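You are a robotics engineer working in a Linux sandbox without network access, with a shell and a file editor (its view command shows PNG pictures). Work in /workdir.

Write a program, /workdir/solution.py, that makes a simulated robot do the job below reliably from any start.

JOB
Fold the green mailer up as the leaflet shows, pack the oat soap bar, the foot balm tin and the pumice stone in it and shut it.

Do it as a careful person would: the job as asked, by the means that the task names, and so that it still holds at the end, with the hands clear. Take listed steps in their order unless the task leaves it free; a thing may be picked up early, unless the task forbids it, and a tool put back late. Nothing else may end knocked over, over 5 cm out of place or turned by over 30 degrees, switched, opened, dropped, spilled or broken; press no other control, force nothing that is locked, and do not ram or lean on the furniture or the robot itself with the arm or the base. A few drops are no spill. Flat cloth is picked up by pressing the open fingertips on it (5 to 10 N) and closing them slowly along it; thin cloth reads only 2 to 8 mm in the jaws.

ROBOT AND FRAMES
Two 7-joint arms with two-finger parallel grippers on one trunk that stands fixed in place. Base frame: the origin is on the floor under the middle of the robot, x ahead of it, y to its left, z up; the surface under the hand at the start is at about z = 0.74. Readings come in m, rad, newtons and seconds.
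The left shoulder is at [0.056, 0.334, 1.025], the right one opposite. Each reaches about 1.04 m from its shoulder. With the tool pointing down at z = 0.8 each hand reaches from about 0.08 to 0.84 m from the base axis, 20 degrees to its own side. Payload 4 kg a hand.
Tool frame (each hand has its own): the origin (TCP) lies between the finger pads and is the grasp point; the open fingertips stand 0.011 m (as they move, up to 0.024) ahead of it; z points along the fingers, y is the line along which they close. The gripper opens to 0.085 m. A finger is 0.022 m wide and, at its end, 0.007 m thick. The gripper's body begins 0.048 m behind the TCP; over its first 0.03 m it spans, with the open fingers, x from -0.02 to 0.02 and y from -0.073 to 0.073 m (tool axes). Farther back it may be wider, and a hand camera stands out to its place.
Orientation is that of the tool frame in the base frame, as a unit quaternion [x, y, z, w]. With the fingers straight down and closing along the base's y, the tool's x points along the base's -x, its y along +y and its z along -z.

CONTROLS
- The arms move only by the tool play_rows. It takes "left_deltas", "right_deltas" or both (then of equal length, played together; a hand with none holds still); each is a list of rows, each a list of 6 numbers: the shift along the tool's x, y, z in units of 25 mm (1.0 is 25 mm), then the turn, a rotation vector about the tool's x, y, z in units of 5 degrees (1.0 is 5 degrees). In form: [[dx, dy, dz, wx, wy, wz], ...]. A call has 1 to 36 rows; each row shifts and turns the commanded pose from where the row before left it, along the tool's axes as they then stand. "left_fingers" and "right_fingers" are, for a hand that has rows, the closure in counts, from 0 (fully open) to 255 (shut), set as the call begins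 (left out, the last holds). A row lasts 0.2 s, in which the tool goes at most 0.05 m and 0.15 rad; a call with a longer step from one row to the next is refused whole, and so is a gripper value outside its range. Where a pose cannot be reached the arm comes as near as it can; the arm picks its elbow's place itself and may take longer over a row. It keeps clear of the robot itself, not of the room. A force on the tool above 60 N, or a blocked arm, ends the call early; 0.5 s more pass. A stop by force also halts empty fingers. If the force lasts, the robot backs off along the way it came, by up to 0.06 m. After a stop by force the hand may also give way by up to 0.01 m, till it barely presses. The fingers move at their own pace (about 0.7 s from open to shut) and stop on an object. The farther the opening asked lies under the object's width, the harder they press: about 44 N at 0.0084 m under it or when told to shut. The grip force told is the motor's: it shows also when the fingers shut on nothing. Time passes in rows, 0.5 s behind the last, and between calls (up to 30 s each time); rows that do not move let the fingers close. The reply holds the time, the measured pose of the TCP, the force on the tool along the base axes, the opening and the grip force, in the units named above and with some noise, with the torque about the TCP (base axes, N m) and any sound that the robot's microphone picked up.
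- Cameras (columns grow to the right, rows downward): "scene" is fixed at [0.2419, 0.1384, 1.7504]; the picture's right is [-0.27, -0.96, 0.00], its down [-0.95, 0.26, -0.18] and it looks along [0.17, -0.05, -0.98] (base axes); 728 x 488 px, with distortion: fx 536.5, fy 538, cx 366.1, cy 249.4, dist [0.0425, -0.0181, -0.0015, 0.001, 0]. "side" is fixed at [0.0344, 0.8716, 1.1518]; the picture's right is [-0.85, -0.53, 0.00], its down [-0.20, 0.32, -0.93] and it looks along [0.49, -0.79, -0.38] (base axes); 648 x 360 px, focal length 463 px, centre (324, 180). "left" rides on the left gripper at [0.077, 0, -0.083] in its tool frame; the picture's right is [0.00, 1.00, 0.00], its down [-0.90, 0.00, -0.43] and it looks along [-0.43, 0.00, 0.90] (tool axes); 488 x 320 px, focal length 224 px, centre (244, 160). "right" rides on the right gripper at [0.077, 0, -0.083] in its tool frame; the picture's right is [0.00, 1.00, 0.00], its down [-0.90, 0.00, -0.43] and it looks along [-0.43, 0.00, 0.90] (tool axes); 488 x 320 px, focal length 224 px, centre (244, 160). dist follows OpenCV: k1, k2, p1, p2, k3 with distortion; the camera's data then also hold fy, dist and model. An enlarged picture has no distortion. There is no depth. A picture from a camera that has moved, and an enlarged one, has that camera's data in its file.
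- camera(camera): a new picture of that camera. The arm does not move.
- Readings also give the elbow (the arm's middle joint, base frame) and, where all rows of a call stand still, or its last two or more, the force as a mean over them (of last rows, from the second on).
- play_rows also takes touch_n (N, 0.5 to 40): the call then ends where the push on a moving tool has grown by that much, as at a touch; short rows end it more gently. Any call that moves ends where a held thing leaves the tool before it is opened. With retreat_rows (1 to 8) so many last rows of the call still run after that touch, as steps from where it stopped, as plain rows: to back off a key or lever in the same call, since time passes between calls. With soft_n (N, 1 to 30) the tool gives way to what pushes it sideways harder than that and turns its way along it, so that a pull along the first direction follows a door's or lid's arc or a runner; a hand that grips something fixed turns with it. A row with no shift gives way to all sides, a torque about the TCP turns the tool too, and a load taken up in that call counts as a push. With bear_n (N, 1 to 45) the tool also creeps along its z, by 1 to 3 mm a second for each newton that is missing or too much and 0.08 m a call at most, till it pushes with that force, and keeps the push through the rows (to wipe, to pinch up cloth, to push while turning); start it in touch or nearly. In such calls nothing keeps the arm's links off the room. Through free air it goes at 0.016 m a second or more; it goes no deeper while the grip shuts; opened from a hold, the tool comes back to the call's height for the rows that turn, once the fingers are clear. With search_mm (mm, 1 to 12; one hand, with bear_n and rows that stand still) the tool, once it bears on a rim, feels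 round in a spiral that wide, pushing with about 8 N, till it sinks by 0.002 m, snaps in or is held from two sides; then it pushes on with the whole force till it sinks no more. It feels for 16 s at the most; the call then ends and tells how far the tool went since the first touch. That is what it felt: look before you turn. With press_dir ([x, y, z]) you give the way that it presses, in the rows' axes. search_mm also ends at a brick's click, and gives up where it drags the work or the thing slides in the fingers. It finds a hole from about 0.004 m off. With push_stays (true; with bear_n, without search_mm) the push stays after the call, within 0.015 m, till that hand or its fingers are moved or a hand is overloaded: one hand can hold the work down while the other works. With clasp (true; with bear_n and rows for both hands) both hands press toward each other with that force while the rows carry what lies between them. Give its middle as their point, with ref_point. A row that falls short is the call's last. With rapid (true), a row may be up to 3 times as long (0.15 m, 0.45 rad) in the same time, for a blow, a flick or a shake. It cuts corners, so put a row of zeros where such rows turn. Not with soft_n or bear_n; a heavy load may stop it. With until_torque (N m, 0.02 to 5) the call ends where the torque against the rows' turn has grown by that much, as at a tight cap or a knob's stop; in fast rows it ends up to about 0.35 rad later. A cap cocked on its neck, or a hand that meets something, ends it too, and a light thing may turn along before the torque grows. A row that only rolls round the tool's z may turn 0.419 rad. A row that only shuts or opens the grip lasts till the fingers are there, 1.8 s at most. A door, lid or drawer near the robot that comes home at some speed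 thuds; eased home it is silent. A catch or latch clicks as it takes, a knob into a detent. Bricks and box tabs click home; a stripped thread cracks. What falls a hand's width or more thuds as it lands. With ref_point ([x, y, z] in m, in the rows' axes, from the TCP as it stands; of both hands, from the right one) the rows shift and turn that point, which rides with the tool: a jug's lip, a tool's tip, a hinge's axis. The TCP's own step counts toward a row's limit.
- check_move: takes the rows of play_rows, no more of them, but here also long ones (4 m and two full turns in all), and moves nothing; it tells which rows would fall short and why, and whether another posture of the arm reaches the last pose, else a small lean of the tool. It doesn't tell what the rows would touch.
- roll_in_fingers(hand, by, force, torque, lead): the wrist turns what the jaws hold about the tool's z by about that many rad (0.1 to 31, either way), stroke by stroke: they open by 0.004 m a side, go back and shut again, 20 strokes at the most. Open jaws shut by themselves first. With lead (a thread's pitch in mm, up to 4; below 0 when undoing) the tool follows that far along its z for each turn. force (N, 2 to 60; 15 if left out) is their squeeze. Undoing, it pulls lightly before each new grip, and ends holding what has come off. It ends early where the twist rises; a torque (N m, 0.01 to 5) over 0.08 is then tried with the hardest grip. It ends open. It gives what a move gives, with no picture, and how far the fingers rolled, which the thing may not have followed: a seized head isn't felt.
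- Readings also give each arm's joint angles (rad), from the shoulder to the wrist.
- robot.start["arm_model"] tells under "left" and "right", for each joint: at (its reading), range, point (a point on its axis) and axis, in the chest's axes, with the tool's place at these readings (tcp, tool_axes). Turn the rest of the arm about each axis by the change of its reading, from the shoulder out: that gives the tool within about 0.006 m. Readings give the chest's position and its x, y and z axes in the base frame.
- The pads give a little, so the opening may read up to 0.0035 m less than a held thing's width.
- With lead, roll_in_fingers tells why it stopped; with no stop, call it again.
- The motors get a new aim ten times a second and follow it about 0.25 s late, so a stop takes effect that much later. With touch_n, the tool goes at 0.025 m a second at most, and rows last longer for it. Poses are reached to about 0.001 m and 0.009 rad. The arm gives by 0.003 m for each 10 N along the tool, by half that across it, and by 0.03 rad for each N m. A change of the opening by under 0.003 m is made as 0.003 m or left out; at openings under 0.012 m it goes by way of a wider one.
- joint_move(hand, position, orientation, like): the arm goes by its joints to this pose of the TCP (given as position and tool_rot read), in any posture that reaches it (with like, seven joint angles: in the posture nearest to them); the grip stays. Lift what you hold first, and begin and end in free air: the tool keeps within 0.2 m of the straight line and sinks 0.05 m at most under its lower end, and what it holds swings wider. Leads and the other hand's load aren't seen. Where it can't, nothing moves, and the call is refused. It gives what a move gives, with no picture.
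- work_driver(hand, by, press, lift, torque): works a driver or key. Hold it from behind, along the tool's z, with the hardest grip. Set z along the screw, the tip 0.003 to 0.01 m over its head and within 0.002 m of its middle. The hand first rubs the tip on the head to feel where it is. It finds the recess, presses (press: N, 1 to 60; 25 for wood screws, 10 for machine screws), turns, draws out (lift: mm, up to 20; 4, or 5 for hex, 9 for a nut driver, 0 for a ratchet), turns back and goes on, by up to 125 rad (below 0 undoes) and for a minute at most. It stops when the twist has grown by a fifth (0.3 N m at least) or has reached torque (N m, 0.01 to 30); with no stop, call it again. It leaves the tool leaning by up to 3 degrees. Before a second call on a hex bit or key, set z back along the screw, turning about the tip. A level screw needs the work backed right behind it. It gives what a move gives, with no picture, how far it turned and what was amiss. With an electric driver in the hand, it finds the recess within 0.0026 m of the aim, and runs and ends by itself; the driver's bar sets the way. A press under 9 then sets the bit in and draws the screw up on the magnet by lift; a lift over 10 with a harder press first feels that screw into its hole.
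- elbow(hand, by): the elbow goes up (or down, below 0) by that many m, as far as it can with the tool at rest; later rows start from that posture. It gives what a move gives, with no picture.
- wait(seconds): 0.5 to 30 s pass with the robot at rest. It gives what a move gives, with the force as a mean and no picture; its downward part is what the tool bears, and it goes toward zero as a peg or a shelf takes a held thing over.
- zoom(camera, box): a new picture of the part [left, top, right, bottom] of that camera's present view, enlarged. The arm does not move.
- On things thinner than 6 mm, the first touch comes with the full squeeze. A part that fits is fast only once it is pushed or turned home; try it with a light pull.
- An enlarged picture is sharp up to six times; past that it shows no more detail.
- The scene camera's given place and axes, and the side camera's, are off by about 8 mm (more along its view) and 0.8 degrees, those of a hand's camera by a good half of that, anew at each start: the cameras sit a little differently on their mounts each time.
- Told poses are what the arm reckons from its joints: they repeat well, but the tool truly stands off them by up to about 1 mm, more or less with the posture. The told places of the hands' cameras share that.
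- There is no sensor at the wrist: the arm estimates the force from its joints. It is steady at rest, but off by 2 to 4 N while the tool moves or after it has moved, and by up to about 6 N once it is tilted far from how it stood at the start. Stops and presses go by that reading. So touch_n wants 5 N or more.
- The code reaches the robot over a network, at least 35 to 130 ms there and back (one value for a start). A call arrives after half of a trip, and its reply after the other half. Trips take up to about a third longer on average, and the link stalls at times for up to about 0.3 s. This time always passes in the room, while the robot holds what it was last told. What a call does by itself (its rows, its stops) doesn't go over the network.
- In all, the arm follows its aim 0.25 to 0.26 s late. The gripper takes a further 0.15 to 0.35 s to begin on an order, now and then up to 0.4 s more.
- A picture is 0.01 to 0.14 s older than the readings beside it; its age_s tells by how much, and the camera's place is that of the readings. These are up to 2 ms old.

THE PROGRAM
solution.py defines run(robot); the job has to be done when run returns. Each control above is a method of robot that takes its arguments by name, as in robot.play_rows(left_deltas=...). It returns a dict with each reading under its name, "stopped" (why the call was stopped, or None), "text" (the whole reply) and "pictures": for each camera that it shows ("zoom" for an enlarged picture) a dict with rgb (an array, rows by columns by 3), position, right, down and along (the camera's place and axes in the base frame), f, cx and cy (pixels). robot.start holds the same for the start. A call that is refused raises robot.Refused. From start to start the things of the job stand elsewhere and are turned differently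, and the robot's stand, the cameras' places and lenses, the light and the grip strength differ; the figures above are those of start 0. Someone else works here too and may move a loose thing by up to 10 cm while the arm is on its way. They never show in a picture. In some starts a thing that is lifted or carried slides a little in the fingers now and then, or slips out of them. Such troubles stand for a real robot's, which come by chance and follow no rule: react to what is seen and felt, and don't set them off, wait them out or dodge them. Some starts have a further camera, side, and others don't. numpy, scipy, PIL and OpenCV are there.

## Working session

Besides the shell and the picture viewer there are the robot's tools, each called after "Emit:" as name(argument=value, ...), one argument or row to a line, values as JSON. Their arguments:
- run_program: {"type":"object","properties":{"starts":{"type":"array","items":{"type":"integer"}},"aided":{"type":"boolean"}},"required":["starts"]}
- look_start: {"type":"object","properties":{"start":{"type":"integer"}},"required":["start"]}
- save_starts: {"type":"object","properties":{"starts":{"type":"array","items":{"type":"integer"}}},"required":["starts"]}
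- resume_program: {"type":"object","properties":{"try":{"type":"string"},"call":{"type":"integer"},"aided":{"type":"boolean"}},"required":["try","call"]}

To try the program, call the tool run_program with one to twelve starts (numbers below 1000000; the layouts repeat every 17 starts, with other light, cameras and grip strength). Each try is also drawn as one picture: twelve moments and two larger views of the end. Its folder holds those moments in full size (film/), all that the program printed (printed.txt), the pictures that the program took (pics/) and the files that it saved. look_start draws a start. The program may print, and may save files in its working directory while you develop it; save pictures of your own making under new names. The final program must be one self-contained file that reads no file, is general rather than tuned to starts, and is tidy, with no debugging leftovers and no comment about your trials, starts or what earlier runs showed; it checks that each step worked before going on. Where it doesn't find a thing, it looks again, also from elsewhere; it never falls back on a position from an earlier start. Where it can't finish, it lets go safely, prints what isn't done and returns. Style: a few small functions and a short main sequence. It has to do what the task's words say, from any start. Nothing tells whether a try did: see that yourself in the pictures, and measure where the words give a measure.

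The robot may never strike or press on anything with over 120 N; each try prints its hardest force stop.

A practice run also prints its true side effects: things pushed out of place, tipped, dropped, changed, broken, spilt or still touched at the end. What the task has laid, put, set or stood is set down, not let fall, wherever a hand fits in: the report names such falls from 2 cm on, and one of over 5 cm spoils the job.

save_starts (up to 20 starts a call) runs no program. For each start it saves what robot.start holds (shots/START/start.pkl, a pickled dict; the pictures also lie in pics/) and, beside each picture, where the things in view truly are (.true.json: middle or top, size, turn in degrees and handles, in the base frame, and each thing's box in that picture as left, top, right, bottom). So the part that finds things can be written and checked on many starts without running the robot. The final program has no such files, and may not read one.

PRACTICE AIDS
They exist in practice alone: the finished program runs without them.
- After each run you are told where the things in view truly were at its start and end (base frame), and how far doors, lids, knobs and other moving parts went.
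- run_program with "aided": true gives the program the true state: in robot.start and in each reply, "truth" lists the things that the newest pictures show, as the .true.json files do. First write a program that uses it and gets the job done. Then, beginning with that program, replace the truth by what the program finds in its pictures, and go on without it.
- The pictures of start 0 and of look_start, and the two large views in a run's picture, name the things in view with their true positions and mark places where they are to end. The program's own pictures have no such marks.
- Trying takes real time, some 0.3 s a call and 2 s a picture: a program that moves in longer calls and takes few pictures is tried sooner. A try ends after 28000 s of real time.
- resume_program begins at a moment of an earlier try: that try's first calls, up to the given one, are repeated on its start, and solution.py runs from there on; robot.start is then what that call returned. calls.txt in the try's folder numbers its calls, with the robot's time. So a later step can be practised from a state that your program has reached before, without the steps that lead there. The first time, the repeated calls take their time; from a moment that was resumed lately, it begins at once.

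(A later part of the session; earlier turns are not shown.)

Emit:
run_program(
  starts=[147,148,149,150,151,152,153,154,155,156,157,158],
  aided=true,
)

```text
start 147: the program ran to its end; ended at 475 s after 318 calls; force stops 0; side effects: none; picture: runs/074_start147/film.png
truly, at the start (base frame, m): green mailer middle [0.39, 0.211, 0.741], turned -80.0 degrees; oat soap bar middle [0.353, -0.133, 0.755], turned -92.0 degrees; green mailer inside top [0.394, 0.212, 0.743], turned -80.0 degrees; foot balm tin middle [0.431, -0.136, 0.754], turned -92.0 degrees; pumice stone middle [0.509, -0.139, 0.755], turned -92.0 degrees; green mailer left lid wing middle [0.535, 0.337, 0.741], turned to 0.0 degrees (shut 90.0, open 0.0); green mailer left back ear middle [0.451, 0.333, 0.741], turned to 0.0 degrees (shut 90.0, open 0.0); green mailer lid middle [0.552, 0.24, 0.741], turned to -0.0 degrees (shut 90.0, open 0.0); green mailer tuck flap middle [0.629, 0.254, 0.741], turned to -0.0 degrees (shut 90.0, open 0.0); gift tray middle [0.431, -0.136, 0.746], turned -92.0 degrees; green mailer back wall middle [0.472, 0.226, 0.741], turned to -0.0 degrees (shut 90.0, open 0.0); green mailer left outer wall middle [0.369, 0.327, 0.741], turned to -0.0 degrees (shut 90.0, open 0.0); green mailer left wall top middle [0.364, 0.359, 0.741], turned to 0.0 degrees (shut 90.0, open 0.0); green mailer left inner wall middle [0.358, 0.39, 0.741], turned to 0.0 degrees (shut 90.0, open 0.0); green mailer right lid wing middle [0.57, 0.144, 0.741], turned to 0.0 degrees (shut 90.0, open 0.0); mailer leaflet middle [0.798, 0.18, 0.873], turned -105.0 degrees
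truly, at the end (base frame, m): green mailer middle [0.437, 0.218, 0.741], turned -85.0 degrees; oat soap bar middle [0.442, 0.17, 0.754], turned 3.0 degrees; green mailer inside top [0.441, 0.218, 0.743], turned -85.0 degrees; foot balm tin middle [0.416, 0.217, 0.754], turned -89.0 degrees; pumice stone middle [0.436, 0.266, 0.754], turned 4.0 degrees; green mailer right wall top middle [0.444, 0.133, 0.799], turned to 92.7 degrees (shut 90.0, open 0.0); green mailer lid middle [0.437, 0.218, 0.797], turned to 91.3 degrees (shut 90.0, open 0.0); green mailer front wall middle [0.383, 0.213, 0.77], turned to 89.2 degrees (shut 90.0, open 0.0); green mailer tuck flap middle [0.386, 0.213, 0.769], turned to 88.2 degrees (shut 90.0, open 0.0); green mailer right front ear middle [0.413, 0.13, 0.769], turned to 89.5 degrees (shut 90.0, open 0.0); green mailer right lid wing middle [0.444, 0.14, 0.776], turned to 88.9 degrees (shut 90.0, open 0.0); green mailer right inner wall middle [0.443, 0.136, 0.771], turned to 86.6 degrees (shut 90.0, open 0.0); green mailer right outer wall middle [0.444, 0.129, 0.771], turned to 89.5 degrees (shut 90.0, open 0.0); green mailer left wall top middle [0.43, 0.302, 0.799], turned to 92.7 degrees (shut 90.0, open 0.0); green mailer right back ear middle [0.473, 0.135, 0.769], turned to 89.5 degrees (shut 90.0, open 0.0); green mailer back wall middle [0.49, 0.222, 0.771], turned to 91.2 degrees (shut 90.0, open 0.0)
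truly, parts that move: green mailer left lid wing turns from 90 (shut) to 0 (open) degrees: 0 at the start, -0.9 to 152.2 on the way, 90.2 at the end; green mailer left back ear turns from 90 (shut) to 0 (open) degrees: 0 at the start, 0 to 160.2 on the way, 89.5 at the end; green mailer lid turns from 90 (shut) to 0 (open) degrees: -0 at the start, -1 to 91.3 on the way, 91.3 at the end; green mailer tuck flap turns from 90 (shut) to 0 (open) degrees: -0 at the start, -1.8 to 123.8 on the way, 88.2 at the end; green mailer back wall turns from 90 (shut) to 0 (open) degrees: -0 at the start, -0 to 91.3 on the way, 91.2 at the end; green mailer left outer wall turns from 90 (shut) to 0 (open) degrees: -0 at the start, -0 to 90.4 on the way, 89.5 at the end; green mailer left wall top turns from 90 (shut) to 0 (open) degrees: 0 at the start, 0 to 99.1 on the way, 92.7 at the end; green mailer left inner wall turns from 90 (shut) to 0 (open) degrees: 0 at the start, 0 to 105.5 on the way, 86.6 at the end
DONE

start 148: the program ran to its end; ended at 485 s after 340 calls; force stops 0; side effects: none; picture: runs/074_start148/film.png
truly, at the start (base frame, m): green mailer middle [0.434, 0.227, 0.741], turned -168.0 degrees; oat soap bar middle [0.384, -0.142, 0.755], turned -115.0 degrees; green mailer inside top [0.435, 0.223, 0.743], turned -168.0 degrees; foot balm tin middle [0.455, -0.176, 0.754], turned -115.0 degrees; pumice stone middle [0.526, -0.209, 0.755], turned -115.0 degrees; gift tray middle [0.455, -0.176, 0.746], turned -115.0 degrees; green mailer left outer wall middle [0.549, 0.251, 0.741], turned to -0.0 degrees (shut 90.0, open 0.0); green mailer left back ear middle [0.558, 0.17, 0.741], turned to 0.0 degrees (shut 90.0, open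 0.0); green mailer back wall middle [0.452, 0.145, 0.741], turned to -0.0 degrees (shut 90.0, open 0.0); green mailer left wall top middle [0.581, 0.258, 0.741], turned to 0.0 degrees (shut 90.0, open 0.0); green mailer left front ear middle [0.523, 0.329, 0.741], turned to -0.0 degrees (shut 90.0, open 0.0); green mailer front wall middle [0.417, 0.307, 0.741], turned to 0.0 degrees (shut 90.0, open 0.0); green mailer left inner wall middle [0.612, 0.265, 0.741], turned to 0.0 degrees (shut 90.0, open 0.0); green mailer tuck flap middle [0.485, -0.01, 0.741], turned to -0.0 degrees (shut 90.0, open 0.0); green mailer left lid wing middle [0.565, 0.086, 0.741], turned to 0.0 degrees (shut 90.0, open 0.0); green mailer lid middle [0.469, 0.066, 0.741], turned to -0.0 degrees (shut 90.0, open 0.0)
truly, at the end (base frame, m): green mailer middle [0.43, 0.213, 0.741], turned -84.0 degrees; oat soap bar middle [0.438, 0.166, 0.754], turned 5.0 degrees; green mailer inside top [0.434, 0.213, 0.743], turned -84.0 degrees; foot balm tin middle [0.411, 0.214, 0.754], turned -112.0 degrees; pumice stone middle [0.427, 0.262, 0.754], turned 5.0 degrees; green mailer right wall top middle [0.438, 0.128, 0.799], turned to 92.7 degrees (shut 90.0, open 0.0); green mailer lid middle [0.43, 0.213, 0.798], turned to 90.7 degrees (shut 90.0, open 0.0); green mailer tuck flap middle [0.379, 0.208, 0.771], turned to 88.9 degrees (shut 90.0, open 0.0); green mailer front wall middle [0.376, 0.208, 0.77], turned to 89.2 degrees (shut 90.0, open 0.0); green mailer right front ear middle [0.408, 0.125, 0.769], turned to 89.5 degrees (shut 90.0, open 0.0); green mailer right lid wing middle [0.438, 0.136, 0.777], turned to 88.9 degrees (shut 90.0, open 0.0); green mailer right inner wall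 middle [0.438, 0.132, 0.771], turned to 86.6 degrees (shut 90.0, open 0.0); green mailer right outer wall middle [0.439, 0.125, 0.771], turned to 89.5 degrees (shut 90.0, open 0.0); green mailer left wall top middle [0.422, 0.298, 0.799], turned to 92.6 degrees (shut 90.0, open 0.0); green mailer right back ear middle [0.468, 0.131, 0.769], turned to 89.5 degrees (shut 90.0, open 0.0); green mailer back wall middle [0.483, 0.218, 0.771], turned to 91.2 degrees (shut 90.0, open 0.0)
truly, parts that move: green mailer left outer wall turns from 90 (shut) to 0 (open) degrees: -0 at the start, -0 to 90.4 on the way, 89.5 at the end; green mailer left back ear turns from 90 (shut) to 0 (open) degrees: 0 at the start, 0 to 161.2 on the way, 89.5 at the end; green mailer back wall turns from 90 (shut) to 0 (open) degrees: -0 at the start, -0 to 92 on the way, 91.2 at the end; green mailer left wall top turns from 90 (shut) to 0 (open) degrees: 0 at the start, 0 to 99.5 on the way, 92.6 at the end; green mailer left front ear turns from 90 (shut) to 0 (open) degrees: -0 at the start, -0 to 161.6 on the way, 89.5 at the end; green mailer front wall turns from 90 (shut) to 0 (open) degrees: 0 at the start, 0 to 91.9 on the way, 89.2 at the end; green mailer left inner wall turns from 90 (shut) to 0 (open) degrees: 0 at the start, 0 to 109.2 on the way, 86.7 at the end; green mailer tuck flap turns from 90 (shut) to 0 (open) degrees: -0 at the start, -2.1 to 125.4 on the way, 88.9 at the end
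DONE

start 149: the program ran to its end; ended at 490 s after 334 calls; force stops 0; side effects: none; picture: runs/074_start149/film.png
truly, at the start (base frame, m): green mailer middle [0.481, 0.254, 0.741], turned -138.0 degrees; oat soap bar middle [0.447, -0.108, 0.755], turned -75.0 degrees; green mailer inside top [0.483, 0.251, 0.743], turned -138.0 degrees; foot balm tin middle [0.522, -0.088, 0.754], turned -75.0 degrees; pumice stone middle [0.598, -0.069, 0.755], turned -75.0 degrees; green mailer left front ear middle [0.507, 0.387, 0.741], turned to -0.0 degrees (shut 90.0, open 0.0); green mailer left outer wall middle [0.568, 0.332, 0.741], turned to -0.0 degrees (shut 90.0, open 0.0); green mailer front wall middle [0.426, 0.315, 0.741], turned to 0.0 degrees (shut 90.0, open 0.0); green mailer left wall top middle [0.592, 0.354, 0.741], turned to 0.0 degrees (shut 90.0, open 0.0); green mailer left inner wall middle [0.616, 0.375, 0.741], turned to 0.0 degrees (shut 90.0, open 0.0); gift tray middle [0.522, -0.088, 0.746], turned -75.0 degrees; green mailer left back ear middle [0.616, 0.265, 0.741], turned to 0.0 degrees (shut 90.0, open 0.0); green mailer back wall middle [0.536, 0.192, 0.741], turned to -0.0 degrees (shut 90.0, open 0.0); green mailer right lid wing middle [0.518, 0.065, 0.741], turned to 0.0 degrees (shut 90.0, open 0.0); green mailer right front ear middle [0.345, 0.242, 0.741], turned to -0.0 degrees (shut 90.0, open 0.0); green mailer right outer wall middle [0.393, 0.175, 0.741], turned to -0.0 degrees (shut 90.0, open 0.0)
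truly, at the end (base frame, m): green mailer middle [0.469, 0.217, 0.741], turned -82.0 degrees; oat soap bar middle [0.478, 0.168, 0.754], turned 7.0 degrees; green mailer inside top [0.473, 0.218, 0.743], turned -82.0 degrees; foot balm tin middle [0.45, 0.215, 0.754], turned -69.0 degrees; pumice stone middle [0.463, 0.264, 0.754], turned 8.0 degrees; green mailer right wall top middle [0.48, 0.133, 0.799], turned to 92.7 degrees (shut 90.0, open 0.0); green mailer lid middle [0.469, 0.217, 0.8], turned to 88.8 degrees (shut 90.0, open 0.0); green mailer tuck flap middle [0.418, 0.21, 0.774], turned to 90.8 degrees (shut 90.0, open 0.0); green mailer front wall middle [0.415, 0.21, 0.77], turned to 89.2 degrees (shut 90.0, open 0.0); green mailer right lid wing middle [0.479, 0.14, 0.778], turned to 88.8 degrees (shut 90.0, open 0.0); green mailer right front ear middle [0.45, 0.129, 0.769], turned to 89.5 degrees (shut 90.0, open 0.0); green mailer right inner wall middle [0.48, 0.136, 0.771], turned to 86.6 degrees (shut 90.0, open 0.0); green mailer right outer wall middle [0.481, 0.129, 0.771], turned to 89.5 degrees (shut 90.0, open 0.0); green mailer left wall top middle [0.457, 0.302, 0.799], turned to 91.3 degrees (shut 90.0, open 0.0); green mailer right back ear middle [0.51, 0.137, 0.769], turned to 89.5 degrees (shut 90.0, open 0.0); green mailer left lid wing middle [0.458, 0.294, 0.778], turned to 88.9 degrees (shut 90.0, open 0.0)
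truly, parts that move: green mailer left front ear turns from 90 (shut) to 0 (open) degrees: -0 at the start, -0 to 163.8 on the way, 89.5 at the end; green mailer left outer wall turns from 90 (shut) to 0 (open) degrees: -0 at the start, -0 to 90.4 on the way, 89.5 at the end; green mailer front wall turns from 90 (shut) to 0 (open) degrees: 0 at the start, 0 to 92.1 on the way, 89.2 at the end; green mailer left wall top turns from 90 (shut) to 0 (open) degrees: 0 at the start, 0 to 99.1 on the way, 91.3 at the end; green mailer left inner wall turns from 90 (shut) to 0 (open) degrees: 0 at the start, 0 to 106 on the way, 88 at the end; green mailer left back ear turns from 90 (shut) to 0 (open) degrees: 0 at the start, 0 to 165.7 on the way, 89.5 at the end; green mailer back wall turns from 90 (shut) to 0 (open) degrees: -0 at the start, -0 to 91.3 on the way, 91.2 at the end; green mailer right lid wing turns from 90 (shut) to 0 (open) degrees: 0 at the start, 0 to 124.7 on the way, 88.8 at the end
DONE

start 150: the program ran to its end; ended at 469 s after 310 calls; force stops 0; side effects: none; picture: runs/074_start150/film.png
truly, at the start (base frame, m): green mailer middle [0.361, 0.229, 0.741], turned -84.0 degrees; oat soap bar middle [0.321, -0.154, 0.755], turned -68.0 degrees; green mailer inside top [0.365, 0.23, 0.743], turned -84.0 degrees; foot balm tin middle [0.393, -0.125, 0.754], turned -68.0 degrees; pumice stone middle [0.465, -0.096, 0.755], turned -68.0 degrees; gift tray middle [0.393, -0.125, 0.746], turned -68.0 degrees; green mailer back wall middle [0.444, 0.239, 0.741], turned to -0.0 degrees (shut 90.0, open 0.0); green mailer left back ear middle [0.43, 0.346, 0.741], turned to 0.0 degrees (shut 90.0, open 0.0); green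 mailer lid middle [0.525, 0.248, 0.741], turned to -0.0 degrees (shut 90.0, open 0.0); green mailer left lid wing middle [0.514, 0.345, 0.741], turned to 0.0 degrees (shut 90.0, open 0.0); green mailer left outer wall middle [0.348, 0.346, 0.741], turned to -0.0 degrees (shut 90.0, open 0.0); green mailer tuck flap middle [0.602, 0.256, 0.741], turned to -0.0 degrees (shut 90.0, open 0.0); green mailer left wall top middle [0.344, 0.378, 0.741], turned to 0.0 degrees (shut 90.0, open 0.0); green mailer right lid wing middle [0.536, 0.15, 0.741], turned to 0.0 degrees (shut 90.0, open 0.0); green mailer right back ear middle [0.454, 0.131, 0.741], turned to 0.0 degrees (shut 90.0, open 0.0); green mailer left inner wall middle [0.341, 0.41, 0.741], turned to 0.0 degrees (shut 90.0, open 0.0)
truly, at the end (base frame, m): green mailer middle [0.453, 0.216, 0.741], turned -85.0 degrees; oat soap bar middle [0.457, 0.168, 0.754], turned 4.0 degrees; green mailer inside top [0.457, 0.216, 0.743], turned -85.0 degrees; foot balm tin middle [0.436, 0.216, 0.754], turned -64.0 degrees; pumice stone middle [0.453, 0.265, 0.754], turned 3.0 degrees; green mailer right wall top middle [0.459, 0.131, 0.799], turned to 92.9 degrees (shut 90.0, open 0.0); green mailer lid middle [0.453, 0.216, 0.798], turned to 90.4 degrees (shut 90.0, open 0.0); green mailer tuck flap middle [0.401, 0.212, 0.771], turned to 89.2 degrees (shut 90.0, open 0.0); green mailer front wall middle [0.398, 0.212, 0.77], turned to 89.2 degrees (shut 90.0, open 0.0); green mailer right front ear middle [0.429, 0.129, 0.769], turned to 89.5 degrees (shut 90.0, open 0.0); green mailer right lid wing middle [0.459, 0.139, 0.777], turned to 88.9 degrees (shut 90.0, open 0.0); green mailer right inner wall middle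 [0.459, 0.135, 0.771], turned to 86.4 degrees (shut 90.0, open 0.0); green mailer right outer wall middle [0.46, 0.128, 0.771], turned to 89.5 degrees (shut 90.0, open 0.0); green mailer left wall top middle [0.446, 0.301, 0.799], turned to 92.8 degrees (shut 90.0, open 0.0); green mailer right back ear middle [0.489, 0.133, 0.769], turned to 89.5 degrees (shut 90.0, open 0.0); green mailer left outer wall middle [0.446, 0.304, 0.771], turned to 89.5 degrees (shut 90.0, open 0.0)
truly, parts that move: green mailer back wall turns from 90 (shut) to 0 (open) degrees: -0 at the start, -0 to 91.3 on the way, 91.3 at the end; green mailer left back ear turns from 90 (shut) to 0 (open) degrees: 0 at the start, 0 to 163.7 on the way, 89.5 at the end; green mailer lid turns from 90 (shut) to 0 (open) degrees: -0 at the start, -0 to 90.4 on the way, 90.4 at the end; green mailer left lid wing turns from 90 (shut) to 0 (open) degrees: 0 at the start, -0.3 to 154.3 on the way, 89.6 at the end; green mailer left outer wall turns from 90 (shut) to 0 (open) degrees: -0 at the start, -0 to 90.4 on the way, 89.5 at the end; green mailer tuck flap turns from 90 (shut) to 0 (open) degrees: -0 at the start, -0 to 113.9 on the way, 89.2 at the end; green mailer left wall top turns from 90 (shut) to 0 (open) degrees: 0 at the start, 0 to 99.2 on the way, 92.8 at the end; green mailer right lid wing turns from 90 (shut) to 0 (open) degrees: 0 at the start, 0 to 129.9 on the way, 88.9 at the end
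DONE

start 151: the program ran to its end; ended at 466 s after 314 calls; force stops 0; side effects: none; picture: runs/074_start151/film.png
truly, at the start (base frame, m): green mailer middle [0.396, 0.28, 0.741], turned -67.0 degrees; oat soap bar middle [0.345, -0.086, 0.755], turned -77.0 degrees; green mailer inside top [0.4, 0.282, 0.743], turned -67.0 degrees; foot balm tin middle [0.421, -0.069, 0.754], turned -77.0 degrees; pumice stone middle [0.498, -0.052, 0.755], turned -77.0 degrees; gift tray middle [0.421, -0.069, 0.746], turned -77.0 degrees; green mailer lid middle [0.548, 0.344, 0.741], turned to -0.0 degrees (shut 90.0, open 0.0); green mailer back wall middle [0.473, 0.312, 0.741], turned to -0.0 degrees (shut 90.0, open 0.0); green mailer left lid wing middle [0.511, 0.435, 0.741], turned to 0.0 degrees (shut 90.0, open 0.0); green mailer right inner wall middle [0.466, 0.113, 0.741], turned to 0.0 degrees (shut 90.0, open 0.0); green mailer left back ear middle [0.43, 0.412, 0.741], turned to 0.0 degrees (shut 90.0, open 0.0); green mailer tuck flap middle [0.62, 0.374, 0.741], turned to -0.0 degrees (shut 90.0, open 0.0); green mailer right wall top middle [0.454, 0.142, 0.741], turned to 0.0 degrees (shut 90.0, open 0.0); green mailer right lid wing middle [0.587, 0.253, 0.741], turned to 0.0 degrees (shut 90.0, open 0.0); green mailer right back ear middle [0.514, 0.212, 0.741], turned to 0.0 degrees (shut 90.0, open 0.0); green mailer left outer wall middle [0.351, 0.389, 0.741], turned to -0.0 degrees (shut 90.0, open 0.0)
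truly, at the end (base frame, m): green mailer middle [0.474, 0.214, 0.741], turned -85.0 degrees; oat soap bar middle [0.48, 0.165, 0.754], turned 4.0 degrees; green mailer inside top [0.478, 0.214, 0.743], turned -85.0 degrees; foot balm tin middle [0.455, 0.214, 0.754], turned -73.0 degrees; pumice stone middle [0.472, 0.263, 0.754], turned 4.0 degrees; green mailer right wall top middle [0.482, 0.129, 0.799], turned to 92.7 degrees (shut 90.0, open 0.0); green mailer lid middle [0.475, 0.214, 0.798], turned to 90.1 degrees (shut 90.0, open 0.0); green mailer tuck flap middle [0.423, 0.209, 0.772], turned to 89.5 degrees (shut 90.0, open 0.0); green mailer front wall middle [0.42, 0.209, 0.77], turned to 89.2 degrees (shut 90.0, open 0.0); green mailer right lid wing middle [0.481, 0.137, 0.777], turned to 88.9 degrees (shut 90.0, open 0.0); green mailer right front ear middle [0.451, 0.126, 0.769], turned to 89.5 degrees (shut 90.0, open 0.0); green mailer right inner wall middle [0.481, 0.133, 0.771], turned to 86.6 degrees (shut 90.0, open 0.0); green mailer right outer wall middle [0.482, 0.126, 0.771], turned to 89.5 degrees (shut 90.0, open 0.0); green mailer left wall top middle [0.467, 0.299, 0.799], turned to 91.2 degrees (shut 90.0, open 0.0); green mailer right back ear middle [0.511, 0.131, 0.769], turned to 89.5 degrees (shut 90.0, open 0.0); green mailer left outer wall middle [0.467, 0.302, 0.771], turned to 89.5 degrees (shut 90.0, open 0.0)
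truly, parts that move: green mailer lid turns from 90 (shut) to 0 (open) degrees: -0 at the start, -0 to 90.1 on the way, 90.1 at the end; green mailer back wall turns from 90 (shut) to 0 (open) degrees: -0 at the start, -0 to 91.3 on the way, 91.2 at the end; green mailer left lid wing turns from 90 (shut) to 0 (open) degrees: 0 at the start, -0.4 to 152.3 on the way, 90.9 at the end; green mailer right inner wall turns from 90 (shut) to 0 (open) degrees: 0 at the start, 0 to 107.9 on the way, 86.6 at the end; green mailer left back ear turns from 90 (shut) to 0 (open) degrees: 0 at the start, 0 to 161.2 on the way, 89.5 at the end; green mailer tuck flap turns from 90 (shut) to 0 (open) degrees: -0 at the start, -1.1 to 113.9 on the way, 89.5 at the end; green mailer right wall top turns from 90 (shut) to 0 (open) degrees: 0 at the start, 0 to 99.1 on the way, 92.7 at the end; green mailer right lid wing turns from 90 (shut) to 0 (open) degrees: 0 at the start, 0 to 129.2 on the way, 88.9 at the end
DONE

start 152: the program ran to its end; ended at 473 s after 329 calls; force stops 0; side effects: none; picture: runs/074_start152/film.png
truly, at the start (base frame, m): green mailer middle [0.405, 0.209, 0.741], turned -48.0 degrees; oat soap bar middle [0.331, -0.055, 0.755], turned -97.0 degrees; green mailer inside top [0.408, 0.212, 0.743], turned -48.0 degrees; foot balm tin middle [0.408, -0.065, 0.754], turned -97.0 degrees; pumice stone middle [0.486, -0.074, 0.755], turned -97.0 degrees; green mailer lid middle [0.528, 0.318, 0.741], turned to -0.0 degrees (shut 90.0, open 0.0); green mailer back wall middle [0.467, 0.265, 0.741], turned to -0.0 degrees (shut 90.0, open 0.0); green mailer left lid wing middle [0.463, 0.392, 0.741], turned to 0.0 degrees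 (shut 90.0, open 0.0); green mailer left back ear middle [0.394, 0.345, 0.741], turned to 0.0 degrees (shut 90.0, open 0.0); green mailer right lid wing middle [0.593, 0.245, 0.741], turned to 0.0 degrees (shut 90.0, open 0.0); green mailer tuck flap middle [0.586, 0.37, 0.741], turned to -0.0 degrees (shut 90.0, open 0.0); gift tray middle [0.408, -0.065, 0.746], turned -97.0 degrees; green mailer right back ear middle [0.538, 0.182, 0.741], turned to 0.0 degrees (shut 90.0, open 0.0); green mailer left outer wall middle [0.327, 0.297, 0.741], turned to -0.0 degrees (shut 90.0, open 0.0); green mailer right front ear middle [0.416, 0.074, 0.741], turned to -0.0 degrees (shut 90.0, open 0.0); green mailer right outer wall middle [0.483, 0.121, 0.741], turned to -0.0 degrees (shut 90.0, open 0.0)
truly, at the end (base frame, m): green mailer middle [0.466, 0.226, 0.741], turned -81.0 degrees; oat soap bar middle [0.479, 0.178, 0.754], turned 8.0 degrees; green mailer inside top [0.47, 0.227, 0.743], turned -81.0 degrees; foot balm tin middle [0.45, 0.222, 0.754], turned -89.0 degrees; pumice stone middle [0.464, 0.274, 0.754], turned 8.0 degrees; green mailer right wall top middle [0.48, 0.142, 0.799], turned to 92.7 degrees (shut 90.0, open 0.0); green mailer lid middle [0.467, 0.226, 0.798], turned to 90.5 degrees (shut 90.0, open 0.0); green mailer tuck flap middle [0.416, 0.218, 0.771], turned to 89.1 degrees (shut 90.0, open 0.0); green mailer front wall middle [0.413, 0.217, 0.77], turned to 89.3 degrees (shut 90.0, open 0.0); green mailer right front ear middle [0.449, 0.137, 0.769], turned to 89.5 degrees (shut 90.0, open 0.0); green mailer right lid wing middle [0.479, 0.15, 0.777], turned to 88.9 degrees (shut 90.0, open 0.0); green mailer right inner wall middle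 [0.479, 0.146, 0.771], turned to 86.6 degrees (shut 90.0, open 0.0); green mailer right outer wall middle [0.48, 0.138, 0.771], turned to 89.5 degrees (shut 90.0, open 0.0); green mailer left wall top middle [0.453, 0.31, 0.8], turned to 89.0 degrees (shut 90.0, open 0.0); green mailer right back ear middle [0.509, 0.147, 0.769], turned to 89.5 degrees (shut 90.0, open 0.0); green mailer left lid wing middle [0.455, 0.301, 0.777], turned to 94.0 degrees (shut 90.0, open 0.0)
truly, parts that move: green mailer lid turns from 90 (shut) to 0 (open) degrees: -0 at the start, -0 to 90.5 on the way, 90.5 at the end; green mailer back wall turns from 90 (shut) to 0 (open) degrees: -0 at the start, -0 to 91.3 on the way, 91.1 at the end; green mailer left lid wing turns from 90 (shut) to 0 (open) degrees: 0 at the start, -0.4 to 157.5 on the way, 94 at the end; green mailer left back ear turns from 90 (shut) to 0 (open) degrees: 0 at the start, 0 to 163.4 on the way, 89.5 at the end; green mailer right lid wing turns from 90 (shut) to 0 (open) degrees: 0 at the start, 0 to 127.6 on the way, 88.9 at the end; green mailer tuck flap turns from 90 (shut) to 0 (open) degrees: -0 at the start, -1.2 to 118.8 on the way, 89.1 at the end; green mailer right back ear turns from 90 (shut) to 0 (open) degrees: 0 at the start, 0 to 159.1 on the way, 89.5 at the end; green mailer left outer wall turns from 90 (shut) to 0 (open) degrees: -0 at the start, -0 to 90.4 on the way, 89.5 at the end
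DONE

start 153: the program ran to its end; ended at 461 s after 318 calls; force stops 0; side effects: none; picture: runs/074_start153/film.png
truly, at the start (base frame, m): green mailer middle [0.405, 0.232, 0.741], turned -72.0 degrees; oat soap bar middle [0.469, -0.124, 0.755], turned 89.0 degrees; green mailer inside top [0.409, 0.233, 0.743], turned -72.0 degrees; foot balm tin middle [0.391, -0.122, 0.754], turned 89.0 degrees; pumice stone middle [0.313, -0.12, 0.755], turned 89.0 degrees; green mailer back wall middle [0.485, 0.258, 0.741], turned to -0.0 degrees (shut 90.0, open 0.0); green mailer lid middle [0.562, 0.282, 0.741], turned to -0.0 degrees (shut 90.0, open 0.0); green mailer right back ear middle [0.516, 0.154, 0.741], turned to 0.0 degrees (shut 90.0, open 0.0); green mailer right lid wing middle [0.592, 0.189, 0.741], turned to 0.0 degrees (shut 90.0, open 0.0); green mailer right outer wall middle [0.441, 0.12, 0.741], turned to -0.0 degrees (shut 90.0, open 0.0); green mailer left back ear middle [0.45, 0.361, 0.741], turned to 0.0 degrees (shut 90.0, open 0.0); green mailer left lid wing middle [0.533, 0.376, 0.741], turned to 0.0 degrees (shut 90.0, open 0.0); green mailer right wall top middle [0.451, 0.089, 0.741], turned to 0.0 degrees (shut 90.0, open 0.0); green mailer left outer wall middle [0.37, 0.344, 0.741], turned to -0.0 degrees (shut 90.0, open 0.0); green mailer tuck flap middle [0.636, 0.306, 0.741], turned to -0.0 degrees (shut 90.0, open 0.0); green mailer front wall middle [0.327, 0.207, 0.741], turned to 0.0 degrees (shut 90.0, open 0.0)
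truly, at the end (base frame, m): green mailer middle [0.45, 0.209, 0.741], turned -87.0 degrees; oat soap bar middle [0.457, 0.161, 0.754], turned -177.0 degrees; green mailer inside top [0.454, 0.209, 0.743], turned -87.0 degrees; foot balm tin middle [0.434, 0.21, 0.754], turned 91.0 degrees; pumice stone middle [0.45, 0.258, 0.754], turned -177.0 degrees; green mailer right wall top middle [0.454, 0.124, 0.799], turned to 92.7 degrees (shut 90.0, open 0.0); green mailer lid middle [0.45, 0.209, 0.798], turned to 90.7 degrees (shut 90.0, open 0.0); green mailer tuck flap middle [0.399, 0.206, 0.771], turned to 88.9 degrees (shut 90.0, open 0.0); green mailer front wall middle [0.396, 0.206, 0.77], turned to 89.2 degrees (shut 90.0, open 0.0); green mailer right front ear middle [0.424, 0.122, 0.769], turned to 89.5 degrees (shut 90.0, open 0.0); green mailer right lid wing middle [0.454, 0.132, 0.777], turned to 88.9 degrees (shut 90.0, open 0.0); green mailer right inner wall middle [0.454, 0.128, 0.771], turned to 86.6 degrees (shut 90.0, open 0.0); green mailer right outer wall middle [0.455, 0.121, 0.771], turned to 89.5 degrees (shut 90.0, open 0.0); green mailer left wall top middle [0.446, 0.294, 0.8], turned to 89.6 degrees (shut 90.0, open 0.0); green mailer right back ear middle [0.484, 0.125, 0.769], turned to 89.5 degrees (shut 90.0, open 0.0); green mailer left lid wing middle [0.447, 0.286, 0.777], turned to 88.9 degrees (shut 90.0, open 0.0)
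truly, parts that move: green mailer back wall turns from 90 (shut) to 0 (open) degrees: -0 at the start, -0 to 91.3 on the way, 91.1 at the end; green mailer lid turns from 90 (shut) to 0 (open) degrees: -0 at the start, -0.1 to 90.7 on the way, 90.7 at the end; green mailer right back ear turns from 90 (shut) to 0 (open) degrees: 0 at the start, 0 to 161.8 on the way, 89.5 at the end; green mailer right lid wing turns from 90 (shut) to 0 (open) degrees: 0 at the start, 0 to 129.1 on the way, 88.9 at the end; green mailer right outer wall turns from 90 (shut) to 0 (open) degrees: -0 at the start, -0 to 90.5 on the way, 89.5 at the end; green mailer left back ear turns from 90 (shut) to 0 (open) degrees: 0 at the start, 0 to 158.9 on the way, 89.5 at the end; green mailer left lid wing turns from 90 (shut) to 0 (open) degrees: 0 at the start, -0.6 to 144.5 on the way, 88.9 at the end; green mailer right wall top turns from 90 (shut) to 0 (open) degrees: 0 at the start, 0 to 99.3 on the way, 92.7 at the end
DONE

start 154: the program ran to its end; ended at 510 s after 336 calls; force stops 0; side effects: none; picture: runs/074_start154/film.png
truly, at the start (base frame, m): green mailer middle [0.368, 0.275, 0.741], turned -120.0 degrees; oat soap bar middle [0.339, -0.006, 0.755], turned -109.0 degrees; green mailer inside top [0.372, 0.273, 0.743], turned -120.0 degrees; foot balm tin middle [0.413, -0.032, 0.754], turned -109.0 degrees; pumice stone middle [0.486, -0.057, 0.755], turned -109.0 degrees; green mailer left inner wall middle [0.459, 0.432, 0.741], turned to 0.0 degrees (shut 90.0, open 0.0); green mailer left wall top middle [0.443, 0.405, 0.741], turned to 0.0 degrees (shut 90.0, open 0.0); green mailer left outer wall middle [0.427, 0.377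, 0.741], turned to -0.0 degrees (shut 90.0, open 0.0); green mailer left back ear middle [0.493, 0.328, 0.741], turned to 0.0 degrees (shut 90.0, open 0.0); gift tray middle [0.413, -0.032, 0.746], turned -109.0 degrees; green mailer left lid wing middle [0.56, 0.278, 0.741], turned to 0.0 degrees (shut 90.0, open 0.0); green mailer left front ear middle [0.352, 0.41, 0.741], turned to -0.0 degrees (shut 90.0, open 0.0); green mailer back wall middle [0.44, 0.234, 0.741], turned to -0.0 degrees (shut 90.0, open 0.0); green mailer right lid wing middle [0.462, 0.108, 0.741], turned to 0.0 degrees (shut 90.0, open 0.0); green mailer right back ear middle [0.384, 0.14, 0.741], turned to 0.0 degrees (shut 90.0, open 0.0); green mailer right inner wall middle [0.277, 0.118, 0.741], turned to 0.0 degrees (shut 90.0, open 0.0)
truly, at the end (base frame, m): green mailer middle [0.472, 0.215, 0.741], turned -87.0 degrees; oat soap bar middle [0.479, 0.167, 0.754], turned 2.0 degrees; green mailer inside top [0.476, 0.215, 0.743], turned -87.0 degrees; foot balm tin middle [0.453, 0.214, 0.754], turned -107.0 degrees; pumice stone middle [0.47, 0.264, 0.754], turned 1.0 degrees; green mailer right wall top middle [0.476, 0.13, 0.799], turned to 92.9 degrees (shut 90.0, open 0.0); green mailer lid middle [0.472, 0.215, 0.797], turned to 91.1 degrees (shut 90.0, open 0.0); green mailer front wall middle [0.418, 0.212, 0.77], turned to 89.3 degrees (shut 90.0, open 0.0); green mailer tuck flap middle [0.421, 0.212, 0.77], turned to 88.4 degrees (shut 90.0, open 0.0); green mailer right front ear middle [0.446, 0.128, 0.769], turned to 89.5 degrees (shut 90.0, open 0.0); green mailer right lid wing middle [0.477, 0.137, 0.776], turned to 88.9 degrees (shut 90.0, open 0.0); green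 mailer right inner wall middle [0.476, 0.133, 0.771], turned to 86.4 degrees (shut 90.0, open 0.0); green mailer right outer wall middle [0.477, 0.126, 0.771], turned to 89.5 degrees (shut 90.0, open 0.0); green mailer left wall top middle [0.467, 0.3, 0.799], turned to 92.7 degrees (shut 90.0, open 0.0); green mailer right back ear middle [0.506, 0.131, 0.769], turned to 89.5 degrees (shut 90.0, open 0.0); green mailer back wall middle [0.525, 0.218, 0.771], turned to 91.1 degrees (shut 90.0, open 0.0)
truly, parts that move: green mailer left inner wall turns from 90 (shut) to 0 (open) degrees: 0 at the start, 0 to 102.6 on the way, 86.6 at the end; green mailer left wall top turns from 90 (shut) to 0 (open) degrees: 0 at the start, -0.2 to 97.1 on the way, 92.7 at the end; green mailer left outer wall turns from 90 (shut) to 0 (open) degrees: -0 at the start, -0 to 90.4 on the way, 89.5 at the end; green mailer left back ear turns from 90 (shut) to 0 (open) degrees: 0 at the start, 0 to 167.3 on the way, 89.5 at the end; green mailer left lid wing turns from 90 (shut) to 0 (open) degrees: 0 at the start, -0.3 to 148.2 on the way, 88.9 at the end; green mailer left front ear turns from 90 (shut) to 0 (open) degrees: -0 at the start, -0 to 165.5 on the way, 89.5 at the end; green mailer back wall turns from 90 (shut) to 0 (open) degrees: -0 at the start, -0 to 91.3 on the way, 91.1 at the end; green mailer right lid wing turns from 90 (shut) to 0 (open) degrees: 0 at the start, 0 to 131.1 on the way, 88.9 at the end
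DONE

start 155: the program ran to its end; ended at 483 s after 325 calls; force stops 0; side effects: none; picture: runs/074_start155/film.png
truly, at the start (base frame, m): green mailer middle [0.327, 0.173, 0.741], turned -98.0 degrees; oat soap bar middle [0.364, -0.155, 0.755], turned -71.0 degrees; green mailer inside top [0.331, 0.172, 0.743], turned -98.0 degrees; foot balm tin middle [0.437, -0.129, 0.754], turned -71.0 degrees; pumice stone middle [0.511, -0.103, 0.755], turned -71.0 degrees; green mailer left lid wing middle [0.504, 0.248, 0.741], turned to 0.0 degrees (shut 90.0, open 0.0); green mailer lid middle [0.49, 0.15, 0.741], turned to -0.0 degrees (shut 90.0, open 0.0); green mailer tuck flap middle [0.567, 0.14, 0.741], turned to -0.0 degrees (shut 90.0, open 0.0); green mailer left back ear middle [0.423, 0.269, 0.741], turned to 0.0 degrees (shut 90.0, open 0.0); green mailer back wall middle [0.41, 0.161, 0.741], turned to -0.0 degrees (shut 90.0, open 0.0); gift tray middle [0.437, -0.129, 0.746], turned -71.0 degrees; green mailer right lid wing middle [0.477, 0.053, 0.741], turned to 0.0 degrees (shut 90.0, open 0.0); green mailer left outer wall middle [0.343, 0.289, 0.741], turned to -0.0 degrees (shut 90.0, open 0.0); green mailer right back ear middle [0.393, 0.054, 0.741], turned to 0.0 degrees (shut 90.0, open 0.0); green mailer left wall top middle [0.348, 0.321, 0.741], turned to 0.0 degrees (shut 90.0, open 0.0); green mailer left inner wall middle [0.352, 0.353, 0.741], turned to 0.0 degrees (shut 90.0, open 0.0)
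truly, at the end (base frame, m): green mailer middle [0.447, 0.221, 0.741], turned -85.0 degrees; oat soap bar middle [0.456, 0.172, 0.754], turned 7.0 degrees; green mailer inside top [0.451, 0.221, 0.743], turned -85.0 degrees; foot balm tin middle [0.43, 0.217, 0.754], turned -65.0 degrees; pumice stone middle [0.446, 0.268, 0.754], turned 5.0 degrees; green mailer right wall top middle [0.455, 0.136, 0.799], turned to 92.7 degrees (shut 90.0, open 0.0); green mailer lid middle [0.448, 0.221, 0.798], turned to 91.0 degrees (shut 90.0, open 0.0); green mailer front wall middle [0.393, 0.216, 0.77], turned to 89.3 degrees (shut 90.0, open 0.0); green mailer tuck flap middle [0.396, 0.216, 0.77], turned to 88.5 degrees (shut 90.0, open 0.0); green mailer right front ear middle [0.424, 0.133, 0.769], turned to 89.5 degrees (shut 90.0, open 0.0); green mailer right lid wing middle [0.455, 0.144, 0.776], turned to 88.9 degrees (shut 90.0, open 0.0); green mailer right inner wall middle [0.455, 0.14, 0.771], turned to 86.6 degrees (shut 90.0, open 0.0); green mailer right outer wall middle [0.455, 0.133, 0.771], turned to 89.5 degrees (shut 90.0, open 0.0); green mailer left wall top middle [0.439, 0.306, 0.8], turned to 89.3 degrees (shut 90.0, open 0.0); green mailer right back ear middle [0.484, 0.139, 0.769], turned to 89.5 degrees (shut 90.0, open 0.0); green mailer back wall middle [0.5, 0.226, 0.771], turned to 91.1 degrees (shut 90.0, open 0.0)
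truly, parts that move: green mailer left lid wing turns from 90 (shut) to 0 (open) degrees: 0 at the start, 0 to 154.2 on the way, 89.8 at the end; green mailer lid turns from 90 (shut) to 0 (open) degrees: -0 at the start, -0.9 to 91 on the way, 91 at the end; green mailer tuck flap turns from 90 (shut) to 0 (open) degrees: -0 at the start, -0 to 116.5 on the way, 88.5 at the end; green mailer left back ear turns from 90 (shut) to 0 (open) degrees: 0 at the start, 0 to 161.6 on the way, 89.5 at the end; green mailer back wall turns from 90 (shut) to 0 (open) degrees: -0 at the start, -0 to 91.3 on the way, 91.1 at the end; green mailer right lid wing turns from 90 (shut) to 0 (open) degrees: 0 at the start, 0 to 125.1 on the way, 88.9 at the end; green mailer left outer wall turns from 90 (shut) to 0 (open) degrees: -0 at the start, -0 to 90.4 on the way, 89.5 at the end; green mailer right back ear turns from 90 (shut) to 0 (open) degrees: 0 at the start, 0 to 160.6 on the way, 89.5 at the end
DONE

start 156: the program ran to its end; ended at 481 s after 339 calls; force stops 0; side effects: none; picture: runs/074_start156/film.png
truly, at the start (base frame, m): green mailer middle [0.559, 0.158, 0.741], turned -29.0 degrees; oat soap bar middle [0.543, -0.148, 0.755], turned -120.0 degrees; green mailer inside top [0.561, 0.161, 0.743], turned -29.0 degrees; foot balm tin middle [0.61, -0.187, 0.754], turned -120.0 degrees; pumice stone middle [0.678, -0.227, 0.755], turned -120.0 degrees; gift tray middle [0.61, -0.187, 0.746], turned -120.0 degrees; green mailer left front ear middle [0.425, 0.139, 0.741], turned to -0.0 degrees (shut 90.0, open 0.0); green mailer left outer wall middle [0.456, 0.215, 0.741], turned to -0.0 degrees (shut 90.0, open 0.0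); green mailer left wall top middle [0.428, 0.23, 0.741], turned to -0.0 degrees (shut 90.0, open 0.0); green mailer left inner wall middle [0.4, 0.246, 0.741], turned to 0.0 degrees (shut 90.0, open 0.0); green mailer front wall middle [0.519, 0.085, 0.741], turned to 0.0 degrees (shut 90.0, open 0.0); green mailer left back ear middle [0.504, 0.282, 0.741], turned to 0.0 degrees (shut 90.0, open 0.0); green mailer right front ear middle [0.615, 0.033, 0.741], turned to -0.0 degrees (shut 90.0, open 0.0); green mailer back wall middle [0.6, 0.23, 0.741], turned to -0.0 degrees (shut 90.0, open 0.0); green mailer left lid wing middle [0.554, 0.35, 0.741], turned to 0.0 degrees (shut 90.0, open 0.0); green mailer right outer wall middle [0.662, 0.101, 0.741], turned to -0.0 degrees (shut 90.0, open 0.0)
truly, at the end (base frame, m): green mailer middle [0.514, 0.214, 0.741], turned -88.0 degrees; oat soap bar middle [0.518, 0.164, 0.754], turned 1.0 degrees; green mailer inside top [0.518, 0.214, 0.743], turned -88.0 degrees; foot balm tin middle [0.497, 0.214, 0.754], turned -120.0 degrees; pumice stone middle [0.515, 0.26, 0.754], turned 2.0 degrees; green mailer right wall top middle [0.517, 0.129, 0.799], turned to 92.6 degrees (shut 90.0, open 0.0); green mailer lid middle [0.515, 0.214, 0.798], turned to 90.7 degrees (shut 90.0, open 0.0); green mailer tuck flap middle [0.463, 0.212, 0.771], turned to 88.9 degrees (shut 90.0, open 0.0); green mailer front wall middle [0.46, 0.212, 0.77], turned to 89.2 degrees (shut 90.0, open 0.0); green mailer right front ear middle [0.486, 0.128, 0.769], turned to 89.5 degrees (shut 90.0, open 0.0); green mailer right lid wing middle [0.517, 0.137, 0.777], turned to 88.9 degrees (shut 90.0, open 0.0); green mailer right inner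 wall middle [0.517, 0.133, 0.771], turned to 86.7 degrees (shut 90.0, open 0.0); green mailer right outer wall middle [0.517, 0.126, 0.771], turned to 89.5 degrees (shut 90.0, open 0.0); green mailer left wall top middle [0.511, 0.299, 0.799], turned to 92.6 degrees (shut 90.0, open 0.0); green mailer right back ear middle [0.547, 0.13, 0.769], turned to 89.5 degrees (shut 90.0, open 0.0); green mailer left outer wall middle [0.511, 0.303, 0.771], turned to 89.5 degrees (shut 90.0, open 0.0)
truly, parts that move: green mailer left front ear turns from 90 (shut) to 0 (open) degrees: -0 at the start, -0 to 161.8 on the way, 89.5 at the end; green mailer left outer wall turns from 90 (shut) to 0 (open) degrees: -0 at the start, -0 to 90.4 on the way, 89.5 at the end; green mailer left wall top turns from 90 (shut) to 0 (open) degrees: -0 at the start, -0 to 99.2 on the way, 92.6 at the end; green mailer left inner wall turns from 90 (shut) to 0 (open) degrees: 0 at the start, 0 to 107.6 on the way, 86.7 at the end; green mailer front wall turns from 90 (shut) to 0 (open) degrees: 0 at the start, 0 to 90.2 on the way, 89.2 at the end; green mailer left back ear turns from 90 (shut) to 0 (open) degrees: 0 at the start, 0 to 161.7 on the way, 89.5 at the end; green mailer right front ear turns from 90 (shut) to 0 (open) degrees: -0 at the start, -0 to 157.9 on the way, 89.5 at the end; green mailer back wall turns from 90 (shut) to 0 (open) degrees: -0 at the start, -0 to 91.3 on the way, 91.3 at the end
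DONE

start 157: the program ran to its end; ended at 477 s after 326 calls; force stops 0; side effects: none; picture: runs/074_start157/film.png
truly, at the start (base frame, m): green mailer middle [0.497, 0.214, 0.741], turned -51.0 degrees; oat soap bar middle [0.52, -0.063, 0.755], turned 79.0 degrees; green mailer inside top [0.5, 0.216, 0.743], turned -51.0 degrees; foot balm tin middle [0.444, -0.048, 0.754], turned 79.0 degrees; pumice stone middle [0.367, -0.032, 0.755], turned 79.0 degrees; gift tray middle [0.444, -0.048, 0.746], turned 79.0 degrees; green mailer left outer wall middle [0.423, 0.305, 0.741], turned to -0.0 degrees (shut 90.0, open 0.0); green mailer left wall top middle [0.402, 0.33, 0.741], turned to 0.0 degrees (shut 90.0, open 0.0); green mailer left inner wall middle [0.382, 0.354, 0.741], turned to 0.0 degrees (shut 90.0, open 0.0); green mailer left back ear middle [0.491, 0.35, 0.741], turned to 0.0 degrees (shut 90.0, open 0.0); green mailer left front ear middle [0.365, 0.246, 0.741], turned to -0.0 degrees (shut 90.0, open 0.0); green mailer right front ear middle [0.503, 0.078, 0.741], turned to -0.0 degrees (shut 90.0, open 0.0); green mailer back wall middle [0.562, 0.267, 0.741], turned to -0.0 degrees (shut 90.0, open 0.0); green mailer left lid wing middle [0.563, 0.395, 0.741], turned to 0.0 degrees (shut 90.0, open 0.0); green mailer right inner wall middle [0.613, 0.074, 0.741], turned to 0.0 degrees (shut 90.0, open 0.0); green mailer front wall middle [0.434, 0.161, 0.741], turned to 0.0 degrees (shut 90.0, open 0.0)
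truly, at the end (base frame, m): green mailer middle [0.471, 0.213, 0.741], turned -86.0 degrees; oat soap bar middle [0.476, 0.162, 0.754], turned -177.0 degrees; green mailer inside top [0.475, 0.213, 0.743], turned -86.0 degrees; foot balm tin middle [0.453, 0.21, 0.754], turned 82.0 degrees; pumice stone middle [0.466, 0.258, 0.754], turned -175.0 degrees; green mailer right wall top middle [0.477, 0.128, 0.799], turned to 92.6 degrees (shut 90.0, open 0.0); green mailer lid middle [0.471, 0.213, 0.798], turned to 90.0 degrees (shut 90.0, open 0.0); green mailer tuck flap middle [0.42, 0.209, 0.772], turned to 89.6 degrees (shut 90.0, open 0.0); green mailer front wall middle [0.417, 0.209, 0.77], turned to 89.3 degrees (shut 90.0, open 0.0); green mailer right lid wing middle [0.477, 0.136, 0.777], turned to 88.9 degrees (shut 90.0, open 0.0); green mailer right front ear middle [0.447, 0.126, 0.769], turned to 89.5 degrees (shut 90.0, open 0.0); green mailer right inner wall middle [0.477, 0.132, 0.771], turned to 86.7 degrees (shut 90.0, open 0.0); green mailer right outer wall middle [0.477, 0.125, 0.771], turned to 89.5 degrees (shut 90.0, open 0.0); green mailer left wall top middle [0.465, 0.298, 0.799], turned to 92.6 degrees (shut 90.0, open 0.0); green mailer right back ear middle [0.507, 0.13, 0.769], turned to 89.5 degrees (shut 90.0, open 0.0); green mailer left outer wall middle [0.464, 0.301, 0.771], turned to 89.5 degrees (shut 90.0, open 0.0)
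truly, parts that move: green mailer left outer wall turns from 90 (shut) to 0 (open) degrees: -0 at the start, -0 to 90.4 on the way, 89.5 at the end; green mailer left wall top turns from 90 (shut) to 0 (open) degrees: 0 at the start, -0.2 to 99.2 on the way, 92.6 at the end; green mailer left inner wall turns from 90 (shut) to 0 (open) degrees: 0 at the start, 0 to 104.3 on the way, 86.7 at the end; green mailer left back ear turns from 90 (shut) to 0 (open) degrees: 0 at the start, 0 to 162.3 on the way, 89.5 at the end; green mailer left front ear turns from 90 (shut) to 0 (open) degrees: -0 at the start, -0 to 162 on the way, 89.5 at the end; green mailer right front ear turns from 90 (shut) to 0 (open) degrees: -0 at the start, -0 to 159.3 on the way, 89.5 at the end; green mailer back wall turns from 90 (shut) to 0 (open) degrees: -0 at the start, -0 to 91.3 on the way, 91.1 at the end; green mailer left lid wing turns from 90 (shut) to 0 (open) degrees: 0 at the start, -0.6 to 150.2 on the way, 88.9 at the end
DONE

start 158: the program ran to its end; ended at 503 s after 334 calls; force stops 0; side effects: none; picture: runs/074_start158/film.png
truly, at the start (base frame, m): green mailer middle [0.368, 0.102, 0.741], turned -68.0 degrees; oat soap bar middle [0.313, -0.208, 0.755], turned -98.0 degrees; green mailer inside top [0.372, 0.103, 0.743], turned -68.0 degrees; foot balm tin middle [0.391, -0.218, 0.754], turned -98.0 degrees; pumice stone middle [0.468, -0.228, 0.755], turned -98.0 degrees; green mailer right lid wing middle [0.558, 0.073, 0.741], turned to 0.0 degrees (shut 90.0, open 0.0); green mailer lid middle [0.52, 0.164, 0.741], turned to -0.0 degrees (shut 90.0, open 0.0); green mailer right back ear middle [0.485, 0.032, 0.741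], turned to 0.0 degrees (shut 90.0, open 0.0); green mailer back wall middle [0.445, 0.133, 0.741], turned to -0.0 degrees (shut 90.0, open 0.0); green mailer tuck flap middle [0.592, 0.193, 0.741], turned to -0.0 degrees (shut 90.0, open 0.0); green mailer left lid wing middle [0.484, 0.255, 0.741], turned to 0.0 degrees (shut 90.0, open 0.0); green mailer right outer wall middle [0.412, -0.007, 0.741], turned to -0.0 degrees (shut 90.0, open 0.0); green mailer right wall top middle [0.425, -0.037, 0.741], turned to 0.0 degrees (shut 90.0, open 0.0); green mailer left back ear middle [0.403, 0.233, 0.741], turned to 0.0 degrees (shut 90.0, open 0.0); gift tray middle [0.391, -0.218, 0.746], turned -98.0 degrees; green mailer right inner wall middle [0.437, -0.067, 0.741], turned to 0.0 degrees (shut 90.0, open 0.0)
truly, at the end (base frame, m): green mailer middle [0.439, 0.217, 0.741], turned -86.0 degrees; oat soap bar middle [0.443, 0.169, 0.754], turned 3.0 degrees; green mailer inside top [0.443, 0.217, 0.743], turned -86.0 degrees; foot balm tin middle [0.418, 0.216, 0.754], turned -96.0 degrees; pumice stone middle [0.434, 0.265, 0.754], turned 4.0 degrees; green mailer right wall top middle [0.445, 0.132, 0.799], turned to 92.8 degrees (shut 90.0, open 0.0); green mailer lid middle [0.44, 0.217, 0.798], turned to 90.7 degrees (shut 90.0, open 0.0); green mailer tuck flap middle [0.388, 0.214, 0.771], turned to 88.9 degrees (shut 90.0, open 0.0); green mailer front wall middle [0.385, 0.213, 0.77], turned to 89.2 degrees (shut 90.0, open 0.0); green mailer right front ear middle [0.414, 0.13, 0.769], turned to 89.5 degrees (shut 90.0, open 0.0); green mailer right lid wing middle [0.445, 0.14, 0.777], turned to 88.9 degrees (shut 90.0, open 0.0); green mailer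 right inner wall middle [0.445, 0.136, 0.771], turned to 86.5 degrees (shut 90.0, open 0.0); green mailer right outer wall middle [0.445, 0.129, 0.771], turned to 89.5 degrees (shut 90.0, open 0.0); green mailer left wall top middle [0.434, 0.302, 0.799], turned to 90.5 degrees (shut 90.0, open 0.0); green mailer right back ear middle [0.474, 0.134, 0.769], turned to 89.5 degrees (shut 90.0, open 0.0); green mailer back wall middle [0.493, 0.22, 0.771], turned to 91.2 degrees (shut 90.0, open 0.0)
truly, parts that move: green mailer right lid wing turns from 90 (shut) to 0 (open) degrees: 0 at the start, 0 to 122.2 on the way, 88.9 at the end; green mailer lid turns from 90 (shut) to 0 (open) degrees: -0 at the start, -0.7 to 90.7 on the way, 90.7 at the end; green mailer right back ear turns from 90 (shut) to 0 (open) degrees: 0 at the start, 0 to 160.1 on the way, 89.5 at the end; green mailer back wall turns from 90 (shut) to 0 (open) degrees: -0 at the start, -0 to 91.3 on the way, 91.2 at the end; green mailer tuck flap turns from 90 (shut) to 0 (open) degrees: -0 at the start, -1 to 117.4 on the way, 88.9 at the end; green mailer left lid wing turns from 90 (shut) to 0 (open) degrees: 0 at the start, -0.4 to 149 on the way, 88.9 at the end; green mailer right outer wall turns from 90 (shut) to 0 (open) degrees: -0 at the start, -0 to 90.5 on the way, 89.5 at the end; green mailer right wall top turns from 90 (shut) to 0 (open) degrees: 0 at the start, 0 to 99.3 on the way, 92.8 at the end
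DONE
```

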